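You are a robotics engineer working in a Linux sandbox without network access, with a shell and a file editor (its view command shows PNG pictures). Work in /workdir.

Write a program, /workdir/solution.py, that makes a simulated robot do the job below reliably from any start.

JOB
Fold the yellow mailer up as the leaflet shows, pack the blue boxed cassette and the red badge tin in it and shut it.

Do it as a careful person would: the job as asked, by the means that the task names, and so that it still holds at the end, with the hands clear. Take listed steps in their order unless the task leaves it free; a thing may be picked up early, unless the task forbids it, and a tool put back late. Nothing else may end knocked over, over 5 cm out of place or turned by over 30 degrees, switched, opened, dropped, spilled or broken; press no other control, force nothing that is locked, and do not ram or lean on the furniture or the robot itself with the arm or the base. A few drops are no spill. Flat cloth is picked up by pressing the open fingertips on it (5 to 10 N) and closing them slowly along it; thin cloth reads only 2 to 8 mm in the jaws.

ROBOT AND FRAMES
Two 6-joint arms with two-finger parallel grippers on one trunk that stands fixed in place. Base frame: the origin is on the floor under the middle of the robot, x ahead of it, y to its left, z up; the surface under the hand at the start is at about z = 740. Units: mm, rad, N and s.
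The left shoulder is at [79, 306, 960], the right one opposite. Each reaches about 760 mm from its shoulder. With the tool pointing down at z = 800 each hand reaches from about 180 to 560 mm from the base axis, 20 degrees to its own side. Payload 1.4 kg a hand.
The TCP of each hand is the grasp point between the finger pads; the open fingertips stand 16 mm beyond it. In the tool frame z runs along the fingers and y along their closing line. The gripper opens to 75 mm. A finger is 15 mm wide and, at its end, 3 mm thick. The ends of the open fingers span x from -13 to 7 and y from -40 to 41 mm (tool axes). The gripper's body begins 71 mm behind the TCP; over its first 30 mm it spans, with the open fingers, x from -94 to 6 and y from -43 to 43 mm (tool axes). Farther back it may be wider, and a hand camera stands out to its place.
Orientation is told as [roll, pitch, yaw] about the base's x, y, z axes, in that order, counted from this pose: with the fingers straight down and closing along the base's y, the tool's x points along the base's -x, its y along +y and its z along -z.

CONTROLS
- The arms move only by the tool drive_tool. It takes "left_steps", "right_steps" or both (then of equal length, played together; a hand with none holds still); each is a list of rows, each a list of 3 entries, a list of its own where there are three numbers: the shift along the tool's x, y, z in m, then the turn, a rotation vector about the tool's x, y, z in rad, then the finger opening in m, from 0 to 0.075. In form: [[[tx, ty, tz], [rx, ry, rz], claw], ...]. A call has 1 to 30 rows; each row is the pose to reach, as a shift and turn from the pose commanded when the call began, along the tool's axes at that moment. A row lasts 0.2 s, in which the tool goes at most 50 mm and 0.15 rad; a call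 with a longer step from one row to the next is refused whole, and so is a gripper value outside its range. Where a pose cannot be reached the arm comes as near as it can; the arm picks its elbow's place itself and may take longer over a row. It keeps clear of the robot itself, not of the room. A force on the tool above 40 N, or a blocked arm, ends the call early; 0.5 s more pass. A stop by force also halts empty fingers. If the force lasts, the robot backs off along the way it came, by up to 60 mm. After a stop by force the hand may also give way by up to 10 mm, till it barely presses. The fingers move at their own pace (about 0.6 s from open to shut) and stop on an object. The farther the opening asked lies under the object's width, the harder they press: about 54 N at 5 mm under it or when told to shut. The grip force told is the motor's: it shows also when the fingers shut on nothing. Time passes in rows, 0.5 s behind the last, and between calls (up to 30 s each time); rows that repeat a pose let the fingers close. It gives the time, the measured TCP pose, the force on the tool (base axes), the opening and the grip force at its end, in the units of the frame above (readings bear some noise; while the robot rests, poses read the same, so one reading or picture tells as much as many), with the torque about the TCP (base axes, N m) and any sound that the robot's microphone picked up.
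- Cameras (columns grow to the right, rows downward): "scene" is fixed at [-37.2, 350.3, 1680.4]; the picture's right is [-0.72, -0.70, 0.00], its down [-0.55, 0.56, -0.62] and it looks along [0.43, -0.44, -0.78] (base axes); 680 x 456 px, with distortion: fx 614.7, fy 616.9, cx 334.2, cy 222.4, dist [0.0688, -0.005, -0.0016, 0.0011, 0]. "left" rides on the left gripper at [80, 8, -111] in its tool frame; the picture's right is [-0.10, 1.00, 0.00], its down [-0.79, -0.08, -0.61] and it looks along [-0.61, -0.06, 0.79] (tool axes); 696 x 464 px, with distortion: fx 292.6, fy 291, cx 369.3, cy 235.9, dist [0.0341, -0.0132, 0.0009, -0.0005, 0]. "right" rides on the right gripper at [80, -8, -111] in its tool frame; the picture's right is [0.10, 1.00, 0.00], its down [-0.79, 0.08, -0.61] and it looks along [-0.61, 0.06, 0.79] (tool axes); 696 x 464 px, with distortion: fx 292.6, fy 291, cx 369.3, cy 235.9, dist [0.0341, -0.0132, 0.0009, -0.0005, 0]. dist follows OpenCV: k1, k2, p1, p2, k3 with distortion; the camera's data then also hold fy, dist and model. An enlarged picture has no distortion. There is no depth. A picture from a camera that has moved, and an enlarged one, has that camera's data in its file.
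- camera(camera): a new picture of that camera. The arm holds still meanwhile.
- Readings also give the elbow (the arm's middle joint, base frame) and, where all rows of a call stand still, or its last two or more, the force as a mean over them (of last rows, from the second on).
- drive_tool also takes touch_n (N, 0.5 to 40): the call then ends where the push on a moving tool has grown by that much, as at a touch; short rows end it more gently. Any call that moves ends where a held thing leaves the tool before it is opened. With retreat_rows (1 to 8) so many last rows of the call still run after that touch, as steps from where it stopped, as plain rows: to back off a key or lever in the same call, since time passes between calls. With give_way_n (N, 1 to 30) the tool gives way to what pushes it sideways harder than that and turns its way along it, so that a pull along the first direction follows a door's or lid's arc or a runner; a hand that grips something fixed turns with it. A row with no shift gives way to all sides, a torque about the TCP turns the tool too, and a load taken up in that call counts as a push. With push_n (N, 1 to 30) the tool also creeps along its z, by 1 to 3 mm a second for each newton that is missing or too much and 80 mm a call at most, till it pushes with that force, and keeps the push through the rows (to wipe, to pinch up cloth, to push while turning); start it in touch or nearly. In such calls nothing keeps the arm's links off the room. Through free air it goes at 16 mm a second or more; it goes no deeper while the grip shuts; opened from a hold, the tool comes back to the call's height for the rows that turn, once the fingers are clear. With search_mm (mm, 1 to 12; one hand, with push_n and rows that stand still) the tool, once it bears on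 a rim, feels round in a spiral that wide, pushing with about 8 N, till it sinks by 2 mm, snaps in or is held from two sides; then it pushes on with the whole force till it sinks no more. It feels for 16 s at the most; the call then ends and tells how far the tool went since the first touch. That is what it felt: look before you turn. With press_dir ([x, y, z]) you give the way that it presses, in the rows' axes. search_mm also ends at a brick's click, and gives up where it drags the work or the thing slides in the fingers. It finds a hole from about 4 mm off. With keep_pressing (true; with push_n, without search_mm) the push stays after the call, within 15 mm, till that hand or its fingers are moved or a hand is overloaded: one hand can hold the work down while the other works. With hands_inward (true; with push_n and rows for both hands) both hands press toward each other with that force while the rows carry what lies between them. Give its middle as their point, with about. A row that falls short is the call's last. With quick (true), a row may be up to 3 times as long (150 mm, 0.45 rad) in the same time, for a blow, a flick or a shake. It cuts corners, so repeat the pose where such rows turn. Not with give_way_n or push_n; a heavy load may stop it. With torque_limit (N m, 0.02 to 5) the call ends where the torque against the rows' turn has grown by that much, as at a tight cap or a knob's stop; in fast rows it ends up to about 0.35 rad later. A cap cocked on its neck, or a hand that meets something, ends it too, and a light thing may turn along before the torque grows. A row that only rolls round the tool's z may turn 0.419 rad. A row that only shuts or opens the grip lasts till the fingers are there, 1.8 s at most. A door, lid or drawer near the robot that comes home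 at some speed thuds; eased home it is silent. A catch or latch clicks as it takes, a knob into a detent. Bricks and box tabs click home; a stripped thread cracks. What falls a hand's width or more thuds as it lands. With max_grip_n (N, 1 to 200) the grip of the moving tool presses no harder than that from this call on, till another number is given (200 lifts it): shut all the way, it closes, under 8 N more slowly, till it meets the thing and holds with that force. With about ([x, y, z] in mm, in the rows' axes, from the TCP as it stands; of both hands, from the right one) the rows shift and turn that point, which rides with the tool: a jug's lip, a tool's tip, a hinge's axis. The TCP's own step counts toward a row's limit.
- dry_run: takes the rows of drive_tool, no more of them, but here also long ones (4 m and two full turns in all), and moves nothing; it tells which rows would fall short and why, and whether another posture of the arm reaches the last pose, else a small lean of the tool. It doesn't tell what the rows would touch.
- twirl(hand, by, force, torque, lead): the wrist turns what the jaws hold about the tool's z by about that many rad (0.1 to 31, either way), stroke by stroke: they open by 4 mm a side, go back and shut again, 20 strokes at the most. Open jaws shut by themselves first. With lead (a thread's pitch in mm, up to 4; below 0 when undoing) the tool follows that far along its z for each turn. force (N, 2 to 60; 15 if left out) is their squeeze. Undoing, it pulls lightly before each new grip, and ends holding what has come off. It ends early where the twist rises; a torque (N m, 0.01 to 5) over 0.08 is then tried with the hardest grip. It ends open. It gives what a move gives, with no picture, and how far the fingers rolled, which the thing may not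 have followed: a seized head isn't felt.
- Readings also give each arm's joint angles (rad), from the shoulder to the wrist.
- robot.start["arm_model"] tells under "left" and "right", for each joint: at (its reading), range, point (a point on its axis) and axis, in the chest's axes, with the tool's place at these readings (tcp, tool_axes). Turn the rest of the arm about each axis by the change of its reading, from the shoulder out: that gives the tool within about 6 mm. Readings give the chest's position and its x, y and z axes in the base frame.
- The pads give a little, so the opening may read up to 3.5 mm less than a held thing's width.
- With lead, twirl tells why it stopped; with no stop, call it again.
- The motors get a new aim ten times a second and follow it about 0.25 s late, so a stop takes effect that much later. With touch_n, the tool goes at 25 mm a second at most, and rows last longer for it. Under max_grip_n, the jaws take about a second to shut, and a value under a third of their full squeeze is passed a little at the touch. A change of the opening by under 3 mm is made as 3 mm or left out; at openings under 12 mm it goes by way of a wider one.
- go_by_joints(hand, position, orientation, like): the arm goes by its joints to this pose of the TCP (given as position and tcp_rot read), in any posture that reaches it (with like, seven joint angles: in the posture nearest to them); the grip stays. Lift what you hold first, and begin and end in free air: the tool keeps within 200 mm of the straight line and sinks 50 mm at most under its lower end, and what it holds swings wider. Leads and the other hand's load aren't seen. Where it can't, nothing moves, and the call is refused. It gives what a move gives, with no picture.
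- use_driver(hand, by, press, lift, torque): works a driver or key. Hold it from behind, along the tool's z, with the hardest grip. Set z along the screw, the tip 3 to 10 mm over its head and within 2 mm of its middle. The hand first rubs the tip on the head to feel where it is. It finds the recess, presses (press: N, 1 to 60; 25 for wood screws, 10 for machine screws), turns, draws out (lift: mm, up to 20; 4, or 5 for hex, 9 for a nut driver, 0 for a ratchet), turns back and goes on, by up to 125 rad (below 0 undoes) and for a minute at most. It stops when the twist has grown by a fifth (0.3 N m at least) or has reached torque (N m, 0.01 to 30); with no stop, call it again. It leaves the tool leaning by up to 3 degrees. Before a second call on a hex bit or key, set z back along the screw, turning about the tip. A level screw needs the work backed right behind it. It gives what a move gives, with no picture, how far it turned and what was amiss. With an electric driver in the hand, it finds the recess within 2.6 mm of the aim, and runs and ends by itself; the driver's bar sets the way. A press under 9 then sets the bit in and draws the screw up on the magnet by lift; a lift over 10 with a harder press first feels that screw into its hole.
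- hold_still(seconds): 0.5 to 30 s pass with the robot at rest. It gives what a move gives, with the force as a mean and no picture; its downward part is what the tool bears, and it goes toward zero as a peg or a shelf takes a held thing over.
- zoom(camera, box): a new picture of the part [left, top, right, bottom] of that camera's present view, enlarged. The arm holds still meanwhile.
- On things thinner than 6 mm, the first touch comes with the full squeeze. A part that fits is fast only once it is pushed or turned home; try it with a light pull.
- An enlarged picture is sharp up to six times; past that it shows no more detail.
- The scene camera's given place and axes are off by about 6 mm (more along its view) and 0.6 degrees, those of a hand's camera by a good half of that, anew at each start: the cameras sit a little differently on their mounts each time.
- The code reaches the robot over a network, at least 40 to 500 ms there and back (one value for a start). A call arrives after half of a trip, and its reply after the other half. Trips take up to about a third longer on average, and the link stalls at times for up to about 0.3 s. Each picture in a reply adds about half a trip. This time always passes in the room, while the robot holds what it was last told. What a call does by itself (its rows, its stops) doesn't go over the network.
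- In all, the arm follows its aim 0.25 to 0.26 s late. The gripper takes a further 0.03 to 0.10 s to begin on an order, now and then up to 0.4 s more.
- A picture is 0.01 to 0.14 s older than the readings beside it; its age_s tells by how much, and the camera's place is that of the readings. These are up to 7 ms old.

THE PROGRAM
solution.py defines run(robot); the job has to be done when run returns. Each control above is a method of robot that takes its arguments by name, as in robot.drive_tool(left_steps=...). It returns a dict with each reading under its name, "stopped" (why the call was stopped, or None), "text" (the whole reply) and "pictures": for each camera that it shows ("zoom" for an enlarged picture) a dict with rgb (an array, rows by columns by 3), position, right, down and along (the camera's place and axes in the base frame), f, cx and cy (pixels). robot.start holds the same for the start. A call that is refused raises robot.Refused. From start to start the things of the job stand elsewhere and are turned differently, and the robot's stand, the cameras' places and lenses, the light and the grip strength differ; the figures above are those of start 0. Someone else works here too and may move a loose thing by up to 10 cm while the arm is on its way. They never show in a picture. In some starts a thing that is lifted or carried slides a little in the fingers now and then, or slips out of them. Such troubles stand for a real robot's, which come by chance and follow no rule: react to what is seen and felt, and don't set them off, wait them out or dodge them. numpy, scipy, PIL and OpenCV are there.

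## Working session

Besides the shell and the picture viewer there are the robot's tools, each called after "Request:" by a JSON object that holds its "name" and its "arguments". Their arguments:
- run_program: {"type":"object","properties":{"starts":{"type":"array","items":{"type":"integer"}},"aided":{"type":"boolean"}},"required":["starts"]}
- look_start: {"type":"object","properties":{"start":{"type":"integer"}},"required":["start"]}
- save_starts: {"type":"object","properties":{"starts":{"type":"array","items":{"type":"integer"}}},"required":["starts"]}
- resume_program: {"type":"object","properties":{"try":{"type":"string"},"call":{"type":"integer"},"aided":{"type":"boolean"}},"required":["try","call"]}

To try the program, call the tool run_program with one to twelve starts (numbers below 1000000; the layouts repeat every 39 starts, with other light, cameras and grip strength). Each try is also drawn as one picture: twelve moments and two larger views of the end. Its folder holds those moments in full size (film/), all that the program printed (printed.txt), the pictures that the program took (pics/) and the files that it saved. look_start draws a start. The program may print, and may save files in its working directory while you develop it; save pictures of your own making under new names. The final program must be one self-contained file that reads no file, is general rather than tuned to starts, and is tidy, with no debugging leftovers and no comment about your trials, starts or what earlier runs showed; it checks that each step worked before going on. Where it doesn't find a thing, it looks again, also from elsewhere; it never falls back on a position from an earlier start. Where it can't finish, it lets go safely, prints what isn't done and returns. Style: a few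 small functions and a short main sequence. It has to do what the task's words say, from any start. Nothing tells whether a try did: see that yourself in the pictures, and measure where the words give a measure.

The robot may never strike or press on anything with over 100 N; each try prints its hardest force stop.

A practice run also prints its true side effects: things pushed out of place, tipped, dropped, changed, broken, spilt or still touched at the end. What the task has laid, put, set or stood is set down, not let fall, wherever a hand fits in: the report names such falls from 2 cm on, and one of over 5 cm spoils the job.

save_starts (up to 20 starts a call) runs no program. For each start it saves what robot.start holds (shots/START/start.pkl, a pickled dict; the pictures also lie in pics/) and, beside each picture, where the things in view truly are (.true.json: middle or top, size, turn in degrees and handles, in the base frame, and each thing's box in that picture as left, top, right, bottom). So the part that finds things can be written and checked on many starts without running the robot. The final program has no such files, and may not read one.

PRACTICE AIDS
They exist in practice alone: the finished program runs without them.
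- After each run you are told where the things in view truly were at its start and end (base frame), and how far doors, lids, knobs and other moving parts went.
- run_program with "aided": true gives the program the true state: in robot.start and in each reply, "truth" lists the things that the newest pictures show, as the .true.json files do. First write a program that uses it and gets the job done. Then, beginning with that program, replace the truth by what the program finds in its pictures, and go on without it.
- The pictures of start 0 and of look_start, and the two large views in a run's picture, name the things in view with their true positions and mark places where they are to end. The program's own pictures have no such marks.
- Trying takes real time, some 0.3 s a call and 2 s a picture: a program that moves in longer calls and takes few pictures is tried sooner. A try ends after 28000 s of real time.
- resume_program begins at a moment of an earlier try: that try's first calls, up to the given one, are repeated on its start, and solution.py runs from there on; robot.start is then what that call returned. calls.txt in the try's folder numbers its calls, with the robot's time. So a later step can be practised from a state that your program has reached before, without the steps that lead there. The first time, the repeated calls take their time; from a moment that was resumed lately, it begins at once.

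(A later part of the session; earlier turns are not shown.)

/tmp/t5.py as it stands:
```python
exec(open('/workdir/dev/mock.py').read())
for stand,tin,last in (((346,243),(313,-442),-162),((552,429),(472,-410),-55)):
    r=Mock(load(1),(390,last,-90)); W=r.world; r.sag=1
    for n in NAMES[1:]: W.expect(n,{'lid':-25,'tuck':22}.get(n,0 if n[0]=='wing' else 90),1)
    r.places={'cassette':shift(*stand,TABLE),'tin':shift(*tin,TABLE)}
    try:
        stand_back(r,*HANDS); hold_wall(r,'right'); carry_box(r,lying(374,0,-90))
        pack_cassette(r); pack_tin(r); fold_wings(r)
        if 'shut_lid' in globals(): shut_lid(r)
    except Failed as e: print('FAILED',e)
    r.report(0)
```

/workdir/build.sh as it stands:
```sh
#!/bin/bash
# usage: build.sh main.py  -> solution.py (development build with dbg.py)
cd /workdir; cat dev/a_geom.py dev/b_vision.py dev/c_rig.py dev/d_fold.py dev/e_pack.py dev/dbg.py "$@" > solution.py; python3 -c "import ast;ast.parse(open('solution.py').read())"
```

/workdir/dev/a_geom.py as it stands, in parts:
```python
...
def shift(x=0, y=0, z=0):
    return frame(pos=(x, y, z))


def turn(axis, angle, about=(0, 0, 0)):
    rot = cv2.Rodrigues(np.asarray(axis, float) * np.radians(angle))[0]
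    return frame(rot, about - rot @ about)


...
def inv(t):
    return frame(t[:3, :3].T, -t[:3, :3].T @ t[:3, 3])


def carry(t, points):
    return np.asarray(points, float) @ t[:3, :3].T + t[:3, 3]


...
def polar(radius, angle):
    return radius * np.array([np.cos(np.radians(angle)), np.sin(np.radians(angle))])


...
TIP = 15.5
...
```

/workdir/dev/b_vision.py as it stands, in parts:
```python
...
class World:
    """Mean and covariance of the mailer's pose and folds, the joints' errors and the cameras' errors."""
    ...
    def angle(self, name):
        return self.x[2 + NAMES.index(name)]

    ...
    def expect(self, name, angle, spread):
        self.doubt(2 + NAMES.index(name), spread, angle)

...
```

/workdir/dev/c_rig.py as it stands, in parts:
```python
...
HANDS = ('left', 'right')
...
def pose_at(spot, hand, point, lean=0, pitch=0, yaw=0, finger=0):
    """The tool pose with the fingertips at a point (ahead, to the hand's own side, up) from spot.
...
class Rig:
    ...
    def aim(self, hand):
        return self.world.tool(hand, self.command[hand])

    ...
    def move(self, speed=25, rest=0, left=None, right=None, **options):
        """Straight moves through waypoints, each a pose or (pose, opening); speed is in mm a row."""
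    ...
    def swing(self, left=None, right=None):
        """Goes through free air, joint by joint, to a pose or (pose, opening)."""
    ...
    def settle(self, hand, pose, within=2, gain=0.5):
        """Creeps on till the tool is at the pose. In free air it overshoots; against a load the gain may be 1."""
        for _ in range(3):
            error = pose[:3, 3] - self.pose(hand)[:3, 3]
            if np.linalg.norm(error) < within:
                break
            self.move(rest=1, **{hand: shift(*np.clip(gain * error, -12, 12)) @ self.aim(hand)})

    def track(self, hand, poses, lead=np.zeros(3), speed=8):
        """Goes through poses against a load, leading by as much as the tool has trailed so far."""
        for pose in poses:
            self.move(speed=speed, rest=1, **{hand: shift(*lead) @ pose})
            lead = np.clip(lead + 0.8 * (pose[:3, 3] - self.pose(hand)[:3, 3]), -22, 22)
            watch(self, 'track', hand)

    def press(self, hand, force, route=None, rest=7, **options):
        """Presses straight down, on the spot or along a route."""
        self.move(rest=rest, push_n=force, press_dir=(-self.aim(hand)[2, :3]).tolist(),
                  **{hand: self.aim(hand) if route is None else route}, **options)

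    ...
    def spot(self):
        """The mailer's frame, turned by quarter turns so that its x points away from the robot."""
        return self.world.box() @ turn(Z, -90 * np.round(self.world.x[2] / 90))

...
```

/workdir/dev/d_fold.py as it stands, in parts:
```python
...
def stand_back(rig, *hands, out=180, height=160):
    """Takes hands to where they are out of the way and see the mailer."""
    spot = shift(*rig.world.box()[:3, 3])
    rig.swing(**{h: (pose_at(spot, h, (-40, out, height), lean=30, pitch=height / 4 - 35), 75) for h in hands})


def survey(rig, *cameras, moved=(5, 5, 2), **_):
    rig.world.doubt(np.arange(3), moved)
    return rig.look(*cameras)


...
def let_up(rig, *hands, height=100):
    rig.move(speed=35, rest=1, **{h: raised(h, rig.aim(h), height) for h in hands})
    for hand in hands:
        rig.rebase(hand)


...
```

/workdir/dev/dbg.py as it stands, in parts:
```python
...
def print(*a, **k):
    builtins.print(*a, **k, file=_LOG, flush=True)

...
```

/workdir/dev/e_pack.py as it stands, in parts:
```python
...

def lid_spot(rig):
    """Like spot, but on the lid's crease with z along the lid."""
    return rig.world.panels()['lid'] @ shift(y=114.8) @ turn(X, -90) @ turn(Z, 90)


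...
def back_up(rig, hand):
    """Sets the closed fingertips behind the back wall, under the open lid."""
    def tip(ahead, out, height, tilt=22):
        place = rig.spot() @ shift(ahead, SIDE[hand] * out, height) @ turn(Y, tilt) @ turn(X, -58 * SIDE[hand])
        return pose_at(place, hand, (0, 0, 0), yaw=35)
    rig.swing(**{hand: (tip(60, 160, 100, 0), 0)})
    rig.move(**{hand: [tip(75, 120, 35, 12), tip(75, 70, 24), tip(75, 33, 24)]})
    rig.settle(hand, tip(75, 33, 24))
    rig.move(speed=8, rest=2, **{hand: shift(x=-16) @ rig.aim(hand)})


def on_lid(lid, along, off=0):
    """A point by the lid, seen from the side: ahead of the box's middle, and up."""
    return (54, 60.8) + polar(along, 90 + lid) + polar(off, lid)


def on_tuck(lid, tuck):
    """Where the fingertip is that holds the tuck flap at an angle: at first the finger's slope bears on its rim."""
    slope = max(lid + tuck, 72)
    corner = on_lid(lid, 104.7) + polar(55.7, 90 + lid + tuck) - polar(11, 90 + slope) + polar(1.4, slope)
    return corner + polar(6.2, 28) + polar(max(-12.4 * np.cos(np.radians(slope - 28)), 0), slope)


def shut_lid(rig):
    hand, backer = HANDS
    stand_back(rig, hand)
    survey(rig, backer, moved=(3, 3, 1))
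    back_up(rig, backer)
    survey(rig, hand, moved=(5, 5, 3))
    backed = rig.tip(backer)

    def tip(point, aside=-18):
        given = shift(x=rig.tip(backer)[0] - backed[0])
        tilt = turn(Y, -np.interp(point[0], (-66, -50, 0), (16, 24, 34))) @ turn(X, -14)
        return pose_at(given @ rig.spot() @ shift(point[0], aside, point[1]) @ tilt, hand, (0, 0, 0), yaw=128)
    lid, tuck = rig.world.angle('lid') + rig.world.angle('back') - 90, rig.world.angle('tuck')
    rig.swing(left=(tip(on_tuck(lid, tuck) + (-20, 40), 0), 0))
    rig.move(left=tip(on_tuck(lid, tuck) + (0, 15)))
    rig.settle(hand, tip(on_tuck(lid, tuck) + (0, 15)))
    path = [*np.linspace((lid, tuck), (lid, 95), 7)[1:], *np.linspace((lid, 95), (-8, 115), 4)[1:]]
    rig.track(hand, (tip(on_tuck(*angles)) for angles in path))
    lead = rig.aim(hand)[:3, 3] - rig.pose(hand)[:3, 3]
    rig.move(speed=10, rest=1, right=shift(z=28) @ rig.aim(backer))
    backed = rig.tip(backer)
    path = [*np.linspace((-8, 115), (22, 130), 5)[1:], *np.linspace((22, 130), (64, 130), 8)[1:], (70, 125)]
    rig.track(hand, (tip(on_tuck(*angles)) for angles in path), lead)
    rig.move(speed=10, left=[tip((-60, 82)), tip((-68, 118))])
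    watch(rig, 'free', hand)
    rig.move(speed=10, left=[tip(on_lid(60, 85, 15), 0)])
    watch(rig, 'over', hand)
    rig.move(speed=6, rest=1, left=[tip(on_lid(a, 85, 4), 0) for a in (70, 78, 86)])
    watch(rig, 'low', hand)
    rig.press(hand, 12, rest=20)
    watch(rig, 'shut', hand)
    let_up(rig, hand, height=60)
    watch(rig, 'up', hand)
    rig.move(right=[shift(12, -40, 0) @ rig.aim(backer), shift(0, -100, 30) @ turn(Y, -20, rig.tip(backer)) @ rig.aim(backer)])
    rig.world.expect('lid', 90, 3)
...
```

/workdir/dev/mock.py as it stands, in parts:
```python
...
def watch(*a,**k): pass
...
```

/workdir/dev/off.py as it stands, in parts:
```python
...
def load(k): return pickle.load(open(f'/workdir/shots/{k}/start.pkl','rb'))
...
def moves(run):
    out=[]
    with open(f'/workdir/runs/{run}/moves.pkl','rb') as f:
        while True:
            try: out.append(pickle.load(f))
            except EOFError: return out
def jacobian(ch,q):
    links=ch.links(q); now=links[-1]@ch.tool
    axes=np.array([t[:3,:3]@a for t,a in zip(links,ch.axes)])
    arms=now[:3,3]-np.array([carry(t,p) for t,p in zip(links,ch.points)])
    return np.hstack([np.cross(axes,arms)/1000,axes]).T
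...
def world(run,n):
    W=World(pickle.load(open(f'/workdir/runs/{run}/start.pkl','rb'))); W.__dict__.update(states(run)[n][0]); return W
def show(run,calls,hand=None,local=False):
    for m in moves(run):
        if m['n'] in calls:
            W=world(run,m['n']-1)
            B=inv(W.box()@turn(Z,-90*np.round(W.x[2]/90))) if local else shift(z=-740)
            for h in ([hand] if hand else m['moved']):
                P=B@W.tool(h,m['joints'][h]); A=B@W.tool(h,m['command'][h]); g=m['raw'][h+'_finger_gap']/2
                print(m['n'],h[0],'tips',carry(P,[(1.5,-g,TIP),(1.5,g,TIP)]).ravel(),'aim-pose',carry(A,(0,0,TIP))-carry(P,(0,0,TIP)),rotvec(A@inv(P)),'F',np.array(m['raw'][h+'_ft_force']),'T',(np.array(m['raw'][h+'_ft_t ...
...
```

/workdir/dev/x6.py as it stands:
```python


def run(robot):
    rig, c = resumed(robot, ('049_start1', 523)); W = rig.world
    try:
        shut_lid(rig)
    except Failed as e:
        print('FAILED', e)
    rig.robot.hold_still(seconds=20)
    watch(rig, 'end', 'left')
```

```bash
cd /workdir && python3 - <<'E'
exec(open('/workdir/dev/off.py').read())
W=World(load(1))
D=[];Tq=[]
for run in ('049_start1','051_start1','052_start1'):
    dirty={h:False for h in HANDS}
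    for m in moves(run):
        for h in m['moved']:
            if 'push_n' in m['opts']: dirty[h]=True
        if run[:3]=='049' and not 535<m['n']<556: continue
        if m['n']>575: continue
        for h in m['moved']:
            if run[:3]=='049' and h=='right': continue
            J=jacobian(W.chains[h],m['joints'][h])
            w=np.r_[m['raw'][h+'_ft_force'],m['raw'][h+'_ft_torque']]
            D.append(m['command'][h]-m['joints'][h]); Tq.append(-J.T@w)
D=np.array(D);Tq=np.array(Tq)
np.set_printoptions(precision=2)
for j in range(6):
    p=np.polyfit(D[:,j],Tq[:,j],1); print(j,p,'res',np.std(Tq[:,j]-np.polyval(p,D[:,j])).round(2),'range',D[:,j].min().round(1),D[:,j].max().round(1),Tq[:,j].min().round(1),Tq[:,j].max().round(1))
E
python3 - <<'E'
exec(open('/workdir/dev/off.py').read())
show('052_start1',range(526,578),local=True)
E
```

```text
0 [2.22 0.03] res 0.77 range -0.5 0.1 -2.2 2.8
1 [1.71 0.96] res 1.26 range -0.4 0.7 -1.2 4.0
2 [5.27 0.31] res 1.31 range -0.5 0.6 -3.0 4.2
3 [ 0.52 -0.01] res 1.01 range -2.1 4.9 -2.2 2.0
4 [ 0.09 -0.11] res 0.31 range -3.7 1.0 -1.0 0.5
5 [0.25 0.02] res 0.17 range -1.8 2.0 -0.5 0.5
526 r tips [  60.7 -162.4   97.1   60.7 -162.4   97.1] aim-pose [-0.8  2.4  2.9] [ 1.7 -0.8  0.8] F [-5.5  1.9  1.2] T [-8. -4. -2.] 
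527 r tips [ 74.  -35.5  23.6  74.  -35.5  23.6] aim-pose [1.  2.5 0.4] [ 0.7  0.5 -0.6] F [ 1.5 -1.1  1.7] T [-8. -7.  3.] 
528 r tips [ 75.4 -33.8  23.2  75.4 -33.8  23.2] aim-pose [0.  1.9 0.9] [ 0.7  0.4 -0.2] F [-7.2 -0.1  2.8] T [-12.  -4.   3.] 
529 r tips [ 57.2 -33.2  20.1  57.2 -33.2  20.1] aim-pose [2.2 1.8 4. ] [ 0.7 -0.1 -0.2] F [ 4.5 -0.7 -3.5] T [-7. -1.  5.] 
531 l tips [ 98.3   0.6 247.8  98.3   0.6 247.8] aim-pose [ 4.5 -0.6  2.4] [ 1.  -1.3 -0.7] F [-6.1  7.  -1.3] T [ 0. 16.  2.] 
532 l tips [119.5 -15.8 224.4 119.5 -15.8 224.4] aim-pose [ 3.6 -2.2  0.7] [ 0.  -1.  -0.4] F [-6.2  6.  -1.1] T [3. 8. 4.] 
533 l tips [121.5 -18.2 224.7 121.5 -18.2 224.7] aim-pose [ 3.3 -0.8  0.8] [ 0.2 -0.7 -0.3] F [-7.5  6.  -1.7] T [-3.  8. -1.] 
534 l tips [114.3 -17.6 211.5 114.3 -17.6 211.5] aim-pose [-2.6 -0.4 -1.6] [-0.2  0.4 -0.3] F [ 6.2 -5.1  2.6] T [ 5. 10. -1.] 
536 l tips [104.  -18.5 210.9 104.  -18.5 210.9] aim-pose [-5.7  0.2 -4.9] [-0.4  1.6 -0.3] F [ 6.4 -5.1  3.4] T [ 9. 12. -6.] 
538 l tips [ 93.4 -18.6 206.9  93.4 -18.6 206.9] aim-pose [-8.4  0.8 -8.7] [-0.1  2.6 -0.4] F [ 5.5 -4.6  4.3] T [ 8. 11. -5.] 
540 l tips [ 81.6 -18.6 196.   81.6 -18.6 196. ] aim-pose [-8.2  1.3 -8.3] [-0.1  2.6 -0.3] F [ 4.1 -2.9  4.4] T [ 8.  5. -5.] 
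542 l tips [ 71.1 -17.9 183.9  71.1 -17.9 183.9] aim-pose [-5.7  1.2 -5.5] [-0.2  1.9 -0.1] F [ 5.2 -5.8  1.9] T [ 3.  6. -4.] 
544 l tips [ 68.5 -18.1 177.3  68.5 -18.1 177.3] aim-pose [-6.7  1.3 -7.3] [ 0.   2.1 -0.3] F [-0.2  0.8  1.6] T [11.  2. -3.] 
546 l tips [ 52.8 -18.3 168.6  52.8 -18.3 168.6] aim-pose [-5.6  1.6 -5.2] [-0.   1.7  0. ] F [ 5.8 -5.4  1.3] T [10.  3. -5.] 
548 l tips [ 41.8 -18.4 163.2  41.8 -18.4 163.2] aim-pose [-5.7  1.9 -5.1] [0.1 1.7 0.2] F [ 4.6 -4.8  2.6] T [ 4.  7. -6.] 
550 l tips [ 33.4 -18.9 159.5  33.4 -18.9 159.5] aim-pose [-7.2  2.7 -8.7] [0.1 2.4 0. ] F [ 4.2 -3.9  3.5] T [  9.   6. -10.] 
552 r tips [ 61.9 -28.7  46.8  61.9 -28.7  46.8] aim-pose [0.  1.  5.4] [ 0.5  0.4 -0.2] F [ 9.9  0.2 -4. ] T [ -9. -12.   2.] 
553 l tips [ 26.1 -19.2 156.5  26.1 -19.2 156.5] aim-pose [-12.6   3.8 -16.2] [ 0.3  4.5 -0.3] F [ 1.6 -2.9  7.6] T [11.  2. -8.] 
555 l tips [ 11.  -17.6 145.8  11.  -17.6 145.8] aim-pose [-12.1   3.2 -17.6] [ 0.5  4.7 -0.8] F [-2.8  0.5  9.2] T [  9. -17.   3.] 
557 l tips [ -0.7 -17.6 132.5  -0.7 -17.6 132.5] aim-pose [ -8.    2.8 -14.4] [ 0.4  3.4 -0.3] F [-4.7  1.9 10.2] T [16. -8. -1.] 
559 l tips [ -5.7 -17.2 121.3  -5.7 -17.2 121.3] aim-pose [ -4.6   2.  -10.3] [ 0.2  2.7 -0.5] F [-7.9  3.6  9.9] T [  7. -14.   7.] 
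561 l tips [-11.  -13.9 110.3 -11.  -13.9 110.3] aim-pose [ 1.8 -2.2 -2.8] [-0.8  0.6 -0. ] F [-8.6  7.   6.6] T [  2. -10.   2.] 
563 l tips [-13.7 -14.5 106.2 -13.7 -14.5 106.2] aim-pose [ 3.5 -4.9 -0.2] [-1.3  0.2 -0.2] F [-8.2  7.7  5.5] T [ 5. -5.  4.] 
565 l tips [-16.8 -15.1  99.6 -16.8 -15.1  99.6] aim-pose [ 3.6 -7.1  1.2] [-1.7 -0.4 -0. ] F [-8.8  8.7  4. ] T [ 4. -6.  2.] 
567 l tips [-19.2 -21.1  92.4 -19.2 -21.1  92.4] aim-pose [ 1.8 -3.2  0.9] [-0.7 -0.3 -0.1] F [-3.2  6.7  1.5] T [13.  2. -2.] 
569 l tips [-27.5 -20.4  84.8 -27.5 -20.4  84.8] aim-pose [-0.  -1.4 -1. ] [-0.8  0.1  0.3] F [ 0.3 -2.1  2.4] T [11.  3.  1.] 
571 l tips [-33.  -17.9  73.8 -33.  -17.9  73.8] aim-pose [-0.3 -1.9 -1.4] [-0.5  0.1  0.1] F [-1.   2.9  2.3] T [ 9. -1.  1.] 
573 l tips [-34.2 -18.1  63.6 -34.2 -18.1  63.6] aim-pose [-0.5 -1.7 -1.9] [-0.7  0.3  0.1] F [0.8 2.2 2.5] T [11.  2. -4.] 
575 l tips [-33.3 -19.3  58.6 -33.3 -19.3  58.6] aim-pose [-5.3 -0.3 -7.5] [-0.6  1.9  0. ] F [-1.6  2.9 10. ] T [  9.  14. -10.] 
577 l tips [-63.  -19.6 116.6 -63.  -19.6 116.6] aim-pose [-2.9  1.6  1.4] [0.3 0.8 0.3] F [ 0.8  0.4 -3.4] T [ -1. -12.  -3.] 
```

```bash
cd /workdir && python3 - <<'E'
s=open('dev/c_rig.py').read()
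a=s.index("    def track("); b=s.index("    def press(")
s=s[:a]+'''    def track(self, left, right):
        """Takes both hands through poses against a load; each leads by as much as it has trailed so far."""
        leads = {h: np.zeros(3) for h in HANDS}
        for poses in zip(left, right):
            self.move(speed=8, rest=1, **{h: shift(*leads[h]) @ pose for h, pose in zip(HANDS, poses)})
            for h, pose in zip(HANDS, poses):
                leads[h] = np.clip(leads[h] + 0.8 * (pose[:3, 3] - self.pose(h)[:3, 3]), -22, 22)
            print('   backer', carry(inv(self.spot()), self.tip('right')), leads['right'], self.reply['right_ft_force'])
            watch(self, 'track', 'left')

'''+s[b:]
open('dev/c_rig.py','w').write(s)
s=open('dev/e_pack.py').read()
a=s.index("    backed = rig.tip(backer)"); b=s.index("    rig.move(speed=10, left=[tip((-60, 82))")
s=s[:a]+'''    backing = shift(*rig.tip(backer) - carry(rig.aim(backer), (1.5, 0, TIP)) - X) @ rig.aim(backer)

    def tip(point, aside=-18):
        tilt = turn(Y, -np.interp(point[0], (-66, -50, 0), (16, 24, 34))) @ turn(X, -14)
        return pose_at(rig.spot() @ shift(point[0], aside, point[1]) @ tilt, hand, (0, 0, 0), yaw=128)
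    lid, tuck = rig.world.angle('lid') + rig.world.angle('back') - 90, rig.world.angle('tuck')
    rig.swing(left=(tip(on_tuck(lid, tuck) + (-20, 40), 0), 0))
    rig.move(left=tip(on_tuck(lid, tuck) + (0, 15)))
    rig.settle(hand, tip(on_tuck(lid, tuck) + (0, 15)))
    corners = [(lid, tuck), (lid, 95), (-8, 113), (22, 120), (45, 128), (64, 128), (68, 125)]
    path = np.concatenate([np.linspace(a, b, n + 1)[1:] for a, b, n in zip(corners, corners[1:], (6, 3, 4, 4, 4, 1))])
    rig.track([tip(on_tuck(*angles)) for angles in path],
              [shift(*np.interp(a, (-22, -5), (0, 1)) * np.array([0, 16, 28])) @ backing for a, _ in path])
'''+s[b:]
s=s.replace("shift(x=-16) @ rig.aim(hand)","shift(x=-20) @ rig.aim(hand)")
s=s.replace("    watch(rig, 'free', hand)\n","    watch(rig, 'free', hand)\n    rig.move(right=shift(8, 0, 10) @ backing)\n")
open('dev/e_pack.py','w').write(s)
E
python3 /tmp/t5.py | grep -E "back_up|shut|track|FAIL"; ./build.sh dev/x_common.py dev/x6.py
```

```text
back_up:192<shut_lid:211 r:finger/back=2 r:finger/wingR=1
track:126<shut_lid:224 r:finger/back=3 r:finger/lid=12 r:body/lid=13 r:finger/wingR=11 r:body/wingR=12 l:finger/tuck=2 l:finger/front=2
shut_lid:228 r:finger/back=1 r:finger/lid=5 r:body/lid=4 r:finger/wingR=6 r:body/wingR=5
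back_up:192<shut_lid:211 r:finger/back=2 r:finger/wingR=1
track:126<shut_lid:224 r:finger/back=3 r:finger/lid=12 r:body/lid=13 r:finger/wingR=11 r:body/wingR=12 l:finger/tuck=2 l:finger/front=2
shut_lid:228 r:finger/back=1 r:finger/lid=5 r:body/lid=4 r:finger/wingR=6 r:body/wingR=5
```

Request:
{"name": "resume_program", "arguments": {"try": "049_start1", "call": 523, "aided": true}}

```text
start 1: the program ran to its end; ended at 1104 s after 72 calls; force stops 0; side effects: none; picture: runs/053_start1/film.png
truly, at the start (base frame, mm): yellow mailer middle [380.0, -99.0, 741.0], turned -87.0 degrees; blue boxed cassette middle [346.0, 243.0, 783.0], turned -89.0 degrees; yellow mailer inside top [384.0, -98.0, 743.0], turned -87.0 degrees; red badge tin middle [313.0, -359.0, 749.0], turned 164.0 degrees; yellow mailer left front ear middle [290.0, 0.0, 741.0], turned to -0.0 degrees (shut 90.0, open 0.0); yellow mailer left wall top middle [371.0, 49.0, 741.0], turned to 0.0 degrees (shut 90.0, open 0.0); yellow mailer left inner wall middle [369.0, 82.0, 741.0], turned to 0.0 degrees (shut 90.0, open 0.0); yellow mailer left outer wall middle [373.0, 15.0, 741.0], turned to -0.0 degrees (shut 90.0, open 0.0); yellow mailer right front ear middle [303.0, -207.0, 741.0], turned to -0.0 degrees (shut 90.0, open 0.0); yellow mailer right outer wall middle [387.0, -213.0, 741.0], turned to -0.0 degrees (shut 90.0, open 0.0); yellow mailer right wall top middle [389.0, -246.0, 741.0], turned to 0.0 degrees (shut 90.0, open 0.0); yellow mailer front wall middle [296.0, -104.0, 741.0], turned to 0.0 degrees (shut 90.0, open 0.0); yellow mailer right inner wall middle [391.0, -280.0, 741.0], turned to 0.0 degrees (shut 90.0, open 0.0); yellow mailer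 left back ear middle [456.0, 10.0, 741.0], turned to 0.0 degrees (shut 90.0, open 0.0); yellow mailer right back ear middle [469.0, -197.0, 741.0], turned to 0.0 degrees (shut 90.0, open 0.0); cassette stand middle [346.0, 243.0, 750.0], turned -89.0 degrees
truly, at the end (base frame, mm): yellow mailer middle [410.0, 45.0, 741.0], turned -84.0 degrees; blue boxed cassette middle [426.0, 57.0, 751.0], turned -84.0 degrees; yellow mailer inside top [414.0, 45.0, 743.0], turned -84.0 degrees; red badge tin middle [431.0, 48.0, 769.0], turned -149.0 degrees; yellow mailer left lid wing middle [420.0, 122.0, 846.0], turned to 80.8 degrees (shut 90.0, open 0.0); yellow mailer left wall top middle [401.0, 124.0, 803.0], turned to 86.6 degrees (shut 90.0, open 0.0); yellow mailer tuck flap middle [407.0, 44.0, 910.0], turned to 55.3 degrees (shut 90.0, open 0.0); yellow mailer left outer wall middle [401.0, 128.0, 772.0], turned to 89.5 degrees (shut 90.0, open 0.0); yellow mailer left inner wall middle [402.0, 121.0, 773.0], turned to 92.7 degrees (shut 90.0, open 0.0); yellow mailer lid middle [449.0, 49.0, 852.0], turned to 18.6 degrees (shut 90.0, open 0.0); cassette stand middle [348.0, 243.0, 750.0], turned -88.0 degrees; yellow mailer front wall middle [357.0, 39.0, 772.0], turned to 90.4 degrees (shut 90.0, open 0.0); yellow mailer right lid wing middle [435.0, -21.0, 846.0], turned to 100.6 degrees (shut 90.0, open 0.0); yellow mailer right wall top middle [419.0, -35.0, 803.0], turned to 90.1 degrees (shut 90.0, open 0.0); yellow mailer back wall middle [464.0, 50.0, 772.0], turned to 89.1 degrees (shut 90.0, open 0.0); yellow mailer right outer wall middle [419.0, -38.0, 772.0], turned to 89.5 degrees (shut 90.0, open 0.0)
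truly, parts that move: yellow mailer left front ear turns from 90 (shut) to 0 (open) degrees: -0 at the start, -0 to 89.5 on the way, 89.5 at the end; yellow mailer left wall top turns from 90 (shut) to 0 (open) degrees: 0 at the start, 0 to 87.3 on the way, 86.6 at the end; yellow mailer left inner wall turns from 90 (shut) to 0 (open) degrees: 0 at the start, 0 to 92.9 on the way, 92.7 at the end; yellow mailer left outer wall turns from 90 (shut) to 0 (open) degrees: -0 at the start, -0 to 89.6 on the way, 89.5 at the end; yellow mailer right front ear turns from 90 (shut) to 0 (open) degrees: -0 at the start, -0 to 89.5 on the way, 89.5 at the end; yellow mailer right outer wall turns from 90 (shut) to 0 (open) degrees: -0 at the start, -0 to 89.6 on the way, 89.5 at the end; yellow mailer right wall top turns from 90 (shut) to 0 (open) degrees: 0 at the start, 0 to 90.1 on the way, 90.1 at the end; yellow mailer front wall turns from 90 (shut) to 0 (open) degrees: 0 at the start, 0 to 91.3 on the way, 90.4 at the end
```

```bash
cd /workdir && ./lg | cut -c1-260 | sed "s/('blue.*//" | sed -E 's/tips \[([^]]*)\]/\1/; s/gap 0.0//' | tail -40
```

```text
[545] track l  67. -18. 177.  67. -18. 177. aim-pose [-6.  2. -7.] F [ 5. -5.  4.]  lid=-26 tuck=94 wingR=101 wingL=88 [('yell', [383.0, -11.0, 741.0], -91.0, 0), 
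   backer [ 57.8 -28.8  21.1] [0.2 1.  4.6] [6.7, -0.8, -3.9]
[547] track l  53. -18. 170.  53. -18. 170. aim-pose [-5.  2. -6.] F [ 5. -4.  2.]  lid=-19 tuck=105 wingR=101 wingL=88 [('yell', [383.0, -11.0, 741.0], -91.0, 0), 
   backer [ 58.6 -22.1  33.3] [-0.3  0.8  4.3] [6.0, -0.4, -3.7]
[549] track l  41. -18. 164.  41. -18. 164. aim-pose [-5.  2. -5.] F [ 3. -4.  2.]  lid=-13 tuck=112 wingR=101 wingL=88 [('yell', [383.0, -11.0, 741.0], -91.0, 0), 
   backer [ 58.6 -16.4  43.7] [-0.8  0.8  4.1] [7.3, 0.2, -4.0]
[551] track l  32. -18. 160.  32. -18. 160. aim-pose [-7.  2. -8.] F [ 3. -4.  4.]  lid=-8 tuck=116 wingR=101 wingL=88 [('yell', [383.0, -11.0, 741.0], -91.0, 0), 
   backer [ 57.8 -13.5  48.6] [-0.6  0.8  4. ] [10.6, 0.0, -4.6]
[553] track l  22. -19. 157.  22. -19. 157. aim-pose [ -9.   3. -12.] F [ 2. -4.  5.]  lid=-2 tuck=116 wingR=101 wingL=88 [('yell', [383.0, -11.0, 741.0], -91.0, 0), 
   backer [ 57.9 -13.1  48.8] [-0.4  0.5  3.7] [8.9, -0.3, -3.6]
[555] track l  13. -17. 152.  13. -17. 152. aim-pose [-13.   2. -17.] F [-1. -2.  9.]  lid=6 tuck=116 wingR=101 wingL=88 [('yell', [383.0, -11.0, 743.0], -91.0, 1), 
   backer [ 62.4 -12.9  48.7] [-3.7 -0.1  3.5] [-1.1, -0.8, -3.2]
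[557] track l  -5. -17. 136.  -5. -17. 136. aim-pose [ -8.   1. -13.] F [-4.  2. 10.]  lid=31 tuck=116 wingR=101 wingL=88 [('yell', [383.0, -11.0, 748.0], -91.0, 7), 
   backer [ 62.2 -12.9  48.4] [-6.7 -0.5  3.5] [11.6, 0.5, -3.6]
[559] track l -14. -17. 127. -14. -17. 127. aim-pose [ -6.   0. -10.] F [-7.  4.  8.]  lid=40 tuck=116 wingR=101 wingL=88 [('yell', [384.0, -11.0, 749.0], -91.0, 8), 
   backer [ 61.9 -13.1  48.3] [-9.4 -0.8  3.6] [11.3, 1.3, -3.2]
[561] track l -23. -16. 117. -23. -16. 117. aim-pose [-2. -1. -5.] F [-6.  3.  9.]  lid=48 tuck=116 wingR=101 wingL=88 [('yell', [384.0, -11.0, 749.0], -91.0, 8), 
   backer [ 60.1 -13.4  48. ] [-10.6  -0.8   4. ] [11.4, 0.9, -3.1]
[563] track l -29. -16. 108. -29. -16. 108. aim-pose [ 2. -2. -1.] F [-10.   7.   5.]  lid=46 tuck=116 wingR=101 wingL=88 [('yell', [384.0, -11.0, 747.0], -91.0, 5), 
   backer [ 59.5 -13.7  48.3] [-11.3  -0.5   4.1] [12.7, 2.2, -3.8]
[565] track l -33. -18. 100. -33. -18. 100. aim-pose [ 6. -2.  2.] F [-9.  6.  5.]  lid=44 tuck=116 wingR=101 wingL=88 [('yell', [384.0, -12.0, 745.0], -90.0, 4), 
   backer [ 51.9 -13.8  48.6] [-6.1 -0.2  3.9] [7.1, -0.9, -2.6]
[567] track l -30. -19.  94. -30. -19.  94. aim-pose [ 4. -1.  2.] F [-3.  6.  2.]  lid=18 tuck=72 wingR=101 wingL=88 [('yell', [377.0, -12.0, 741.0], -91.0, 0), 
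   backer [ 53.3 -14.1  51.4] [-2.3  0.3  1.4] [-9.3, -1.2, 2.5]
[569] track l -31. -19.  90. -31. -19.  90. aim-pose [ 0. -1. -1.] F [-0.  1.  3.]  lid=18 tuck=69 wingR=101 wingL=88 [('yell', [376.0, -12.0, 741.0], -92.0, 0), 
   backer [ 57.1 -13.2  49.9] [-1.4  0.1  0.2] [-8.4, -1.2, 3.2]
[571] track l -36. -18.  79. -36. -18.  79. aim-pose [ 0. -1. -1.] F [0. 1. 3.]  lid=18 tuck=69 wingR=101 wingL=88 [('yell', [376.0, -12.0, 741.0], -92.0, 0), 
   backer [ 58.5 -13.8  49. ] [-1.7  0.3 -0.2] [-10.4, -0.3, 3.5]
[573] track l -38. -17.  71. -38. -17.  71. aim-pose [ 1. -2. -0.] F [-2.  4.  3.]  lid=18 tuck=69 wingR=101 wingL=88 [('yell', [376.0, -12.0, 741.0], -92.0, 0), 
   backer [ 58.4 -13.7  48.2] [-1.9  0.4 -0. ] [-7.6, -0.8, 3.2]
[575] track l -37. -18.  63. -37. -18.  63. aim-pose [-0. -1. -0.] F [ 0. -0.  2.]  lid=18 tuck=69 wingR=101 wingL=88 [('yell', [376.0, -12.0, 741.0], -92.0, 0), 
   backer [ 57.3 -13.1  48.1] [-1.2  0.1  0.3] [1.8, -0.1, 1.4]
[577] track l -40. -18.  58. -40. -18.  58. aim-pose [-1. -2. -2.] F [-0.  1.  4.]  lid=18 tuck=69 wingR=101 wingL=88 [('yell', [376.0, -12.0, 741.0], -92.0, 0), 
[579] free l -65. -20. 117. -65. -20. 117. aim-pose [-3.  2.  1.] F [ 1. -0. -4.]  lid=18 tuck=69 wingR=101 wingL=88 [('yell', [376.0, -12.0, 741.0], -92.0, 0), 
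[582] over l -16.   2. 114. -16.   2. 114. aim-pose [ 4. -2.  2.] F [-1. -2.  2.]  lid=16 tuck=68 wingR=101 wingL=88 [('yell', [376.0, -12.0, 744.0], -92.0, 3), 
[584] low l -30.   2.  72. -30.   2.  72. aim-pose [-1. -2. -2.] F [1. 0. 3.]  lid=17 tuck=68 wingR=101 wingL=88 [('yell', [376.0, -12.0, 741.0], -92.0, 0), 
[586] shut l -20.  -4.  48. -20.  -4.  48. aim-pose [-10.   4.  23.] F [-5.  8. 14.]  lid=18 wingR=101 wingL=88 [('yell', [383.0, -18.0, 741.0], -91.0, 0), 
[589] up l -30.  -1.  94. -30.  -1.  94. aim-pose [-0. -0.  0.] F [ 0. -1.  0.]  lid=18 tuck=68 wingR=101 wingL=88 [('yell', [383.0, -18.0, 741.0], -91.0, 0), 
[593] fit4 lr found [377 627] box [401.2  54.7 -82.7] err [-8.8  9.7  1.3] tilt 0 front 89/90 back 89/89 lid 87/19! tuck 85/55! wingR 98/101 outerR 90/90 topR 90/90 back earL 90/90 wingL 88/81! outerL 90/90 topL 87/87 innerL 91/93
[595] end l -52.  98. 175. -43. 162. 139. aim-pose [-3. -3.  3.] F [-1. -0. -3.] gap 74.9 lid=19 tuck=55 wingR=101 wingL=81 [('yell', [410.0, 45.0, 741.0], -84.0, 0), 
```

```bash
cd /workdir && python3 - <<'E'
s=open('dev/e_pack.py').read()
s=s[:s.index('def on_lid')]+'''def on_lid(lid, along, off=0):
    """A point by the lid, seen from the side: ahead of the box's middle, and up."""
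    return (54, 60.8) + polar(along, 90 + lid) + polar(off, lid)


def cupping(spot, point, tilt, yaw=90, opening=CUP, finger=-0.5):
    """The left hand's pose with its front fingertip at a point, tilted toward the robot."""
    place = spot @ shift(point[0], -18, point[1]) @ turn(Y, -tilt) @ turn(X, -14)
    return pose_at(place, 'left', (0, 0, 0), yaw=yaw, finger=finger * opening), opening


def guiding(spot, lid, tuck, tilt, yaw):
    """The pose that holds lid and tuck flap at these angles.

    At first the front finger's slope bears on the flap's rim; later its tip is on the flap and the other on the lid.
    """
    slope, crease = lid + tuck, on_lid(lid, 104.7)
    if slope < 100:
        point = crease + polar(55.7, 90 + slope) - polar(11, 90 + max(slope, 72)) + polar(1.4, slope) + polar(6, tilt)
    else:
        along = CUP * np.cos(np.radians(max(lid - tilt, 0))) / np.sin(np.radians(tuck))
        point = crease + polar(3.5, lid + tuck / 2) + polar(along, 90 + slope)
    return cupping(spot, point, tilt, yaw)


def shut_lid(rig):
    hand, backer = HANDS
    stand_back(rig, hand)
    survey(rig, backer, moved=(3, 3, 1))
    back_up(rig, backer)
    survey(rig, hand, moved=(5, 5, 3))
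    backing = shift(*rig.tip(backer) - carry(rig.aim(backer), (1.5, 0, TIP)) - X) @ rig.aim(backer)
    spot, lid, tuck = rig.spot(), rig.world.angle('lid') + rig.world.angle('back') - 90, rig.world.angle('tuck')
    corners = [(lid, tuck, 34, 128), (lid, 95, 34, 128), (-8, 113, 32, 112), (12, 116, 24, 90), (45, 121, 22, 90), (67, 121, 28, 90)]
    path = np.concatenate([np.linspace(a, b, n + 1)[1:] for a, b, n in zip(corners, corners[1:], (6, 3, 3, 5, 4))])
    first = guiding(spot, *corners[0])[0]
    rig.swing(left=(shift(-20, 15, 35) @ first, CUP))
    rig.move(left=shift(z=15) @ first)
    rig.settle(hand, shift(z=15) @ first)
    rig.track([guiding(spot, *row)[0] for row in path],
              [shift(*np.interp(row[0], (-22, -5), (0, 1)) * np.array([0, 16, 28])) @ backing for row in path])
    rig.move(speed=6, rest=1, left=cupping(spot, on_lid(70, 64, 2), 0, opening=70, finger=0.5), right=backing @ shift(z=0) @ np.eye(4) if 0 else shift(0, 16, 28) @ backing)
    watch(rig, 'free', hand)
    rig.move(speed=6, rest=1, left=[cupping(spot, on_lid(a, 64, 2), 0, opening=70, finger=0.5) for a in (78, 86)])
    watch(rig, 'low', hand)
    rig.press(hand, 12, rest=20)
    watch(rig, 'shut', hand)
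    let_up(rig, hand, height=60)
    watch(rig, 'up', hand)
    rig.move(right=[shift(20, -40, 0) @ rig.aim(backer), shift(10, -120, 30) @ turn(Y, -15, rig.tip(backer)) @ rig.aim(backer)])
    rig.world.expect('lid', 90, 3)
    rig.world.expect('tuck', 90, 3)
    stand_back(rig, *HANDS)
    survey(rig, *HANDS)
'''
s=s.replace("right=backing @ shift(z=0) @ np.eye(4) if 0 else shift(0, 16, 28) @ backing","right=shift(0, 16, 28) @ backing")
s=s.replace("def lid_spot(rig):","CUP = 36\n\n\ndef lid_spot(rig):")
open('dev/e_pack.py','w').write(s)
E
python3 /tmp/t5.py | grep -E "back_up|shut|track|FAIL"; ./build.sh dev/x_common.py dev/x6.py
```

```text
back_up:195<shut_lid:227 r:finger/back=2 r:finger/wingR=1
track:126<shut_lid:237 r:finger/back=3 r:finger/lid=12 r:body/lid=13 r:finger/wingR=11 r:body/wingR=12 l:finger/tuck=2
shut_lid:239 r:finger/back=3 r:finger/lid=12 r:body/lid=13 r:finger/wingR=11 r:body/wingR=12
shut_lid:247 r:finger/lid=1 r:finger/wingR=2
back_up:195<shut_lid:227 r:finger/back=2 r:finger/wingR=1
track:126<shut_lid:237 r:finger/back=3 r:finger/lid=12 r:body/lid=13 r:finger/wingR=11 r:body/wingR=12 l:finger/tuck=2
shut_lid:239 r:finger/back=3 r:finger/lid=12 r:body/lid=13 r:finger/wingR=11 r:body/wingR=12
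shut_lid:247 r:finger/lid=1 r:finger/wingR=2
```

```bash
cd /workdir; ls; ls dev runs | head -100; wc -l dev/*.py solution.py
```

```text
build.sh
dev
lg
montage.py
pics
runs
shots
solution.py
start0
dev:
a_geom.py
b_vision.py
base0.py
c_rig.py
d_fold.py
dbg.py
e_pack.py
flat.py
kin.py
mock.py
off.py
rect.py
x1.py
x2.py
x3.py
x4.py
x5.py
x6.py
x_common.py

runs:
002_start0
003_start0
004_start2
005_start10
006_start14
006_start3
006_start6
008_start14
009_start3
010_start3
011_start3
012_start3
013_start3
014_start3
015_start3
016_start3
017_start3
018_start13
019_start13
020_start13
021_start13
022_start13
023_start13
024_start2
025_start13
026_start13
027_start0
027_start1
027_start6
028_start1
029_start0
030_start1
031_start1
032_start1
033_start1
034_start1
035_start1
036_start1
037_start1
038_start1
039_start1
040_start1
041_start1
042_start1
043_start1
044_start1
045_start1
046_start1
047_start1
048_start1
049_start1
050_start1
051_start1
052_start1
053_start1
   215 dev/a_geom.py
   326 dev/b_vision.py
    20 dev/base0.py
   165 dev/c_rig.py
   430 dev/d_fold.py
   186 dev/dbg.py
   251 dev/e_pack.py
    64 dev/flat.py
    28 dev/kin.py
    90 dev/mock.py
    38 dev/off.py
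     7 dev/rect.py
    39 dev/x1.py
    48 dev/x2.py
    18 dev/x3.py
    18 dev/x4.py
    15 dev/x5.py
    10 dev/x6.py
    28 dev/x_common.py
  1611 solution.py
  3607 total
```

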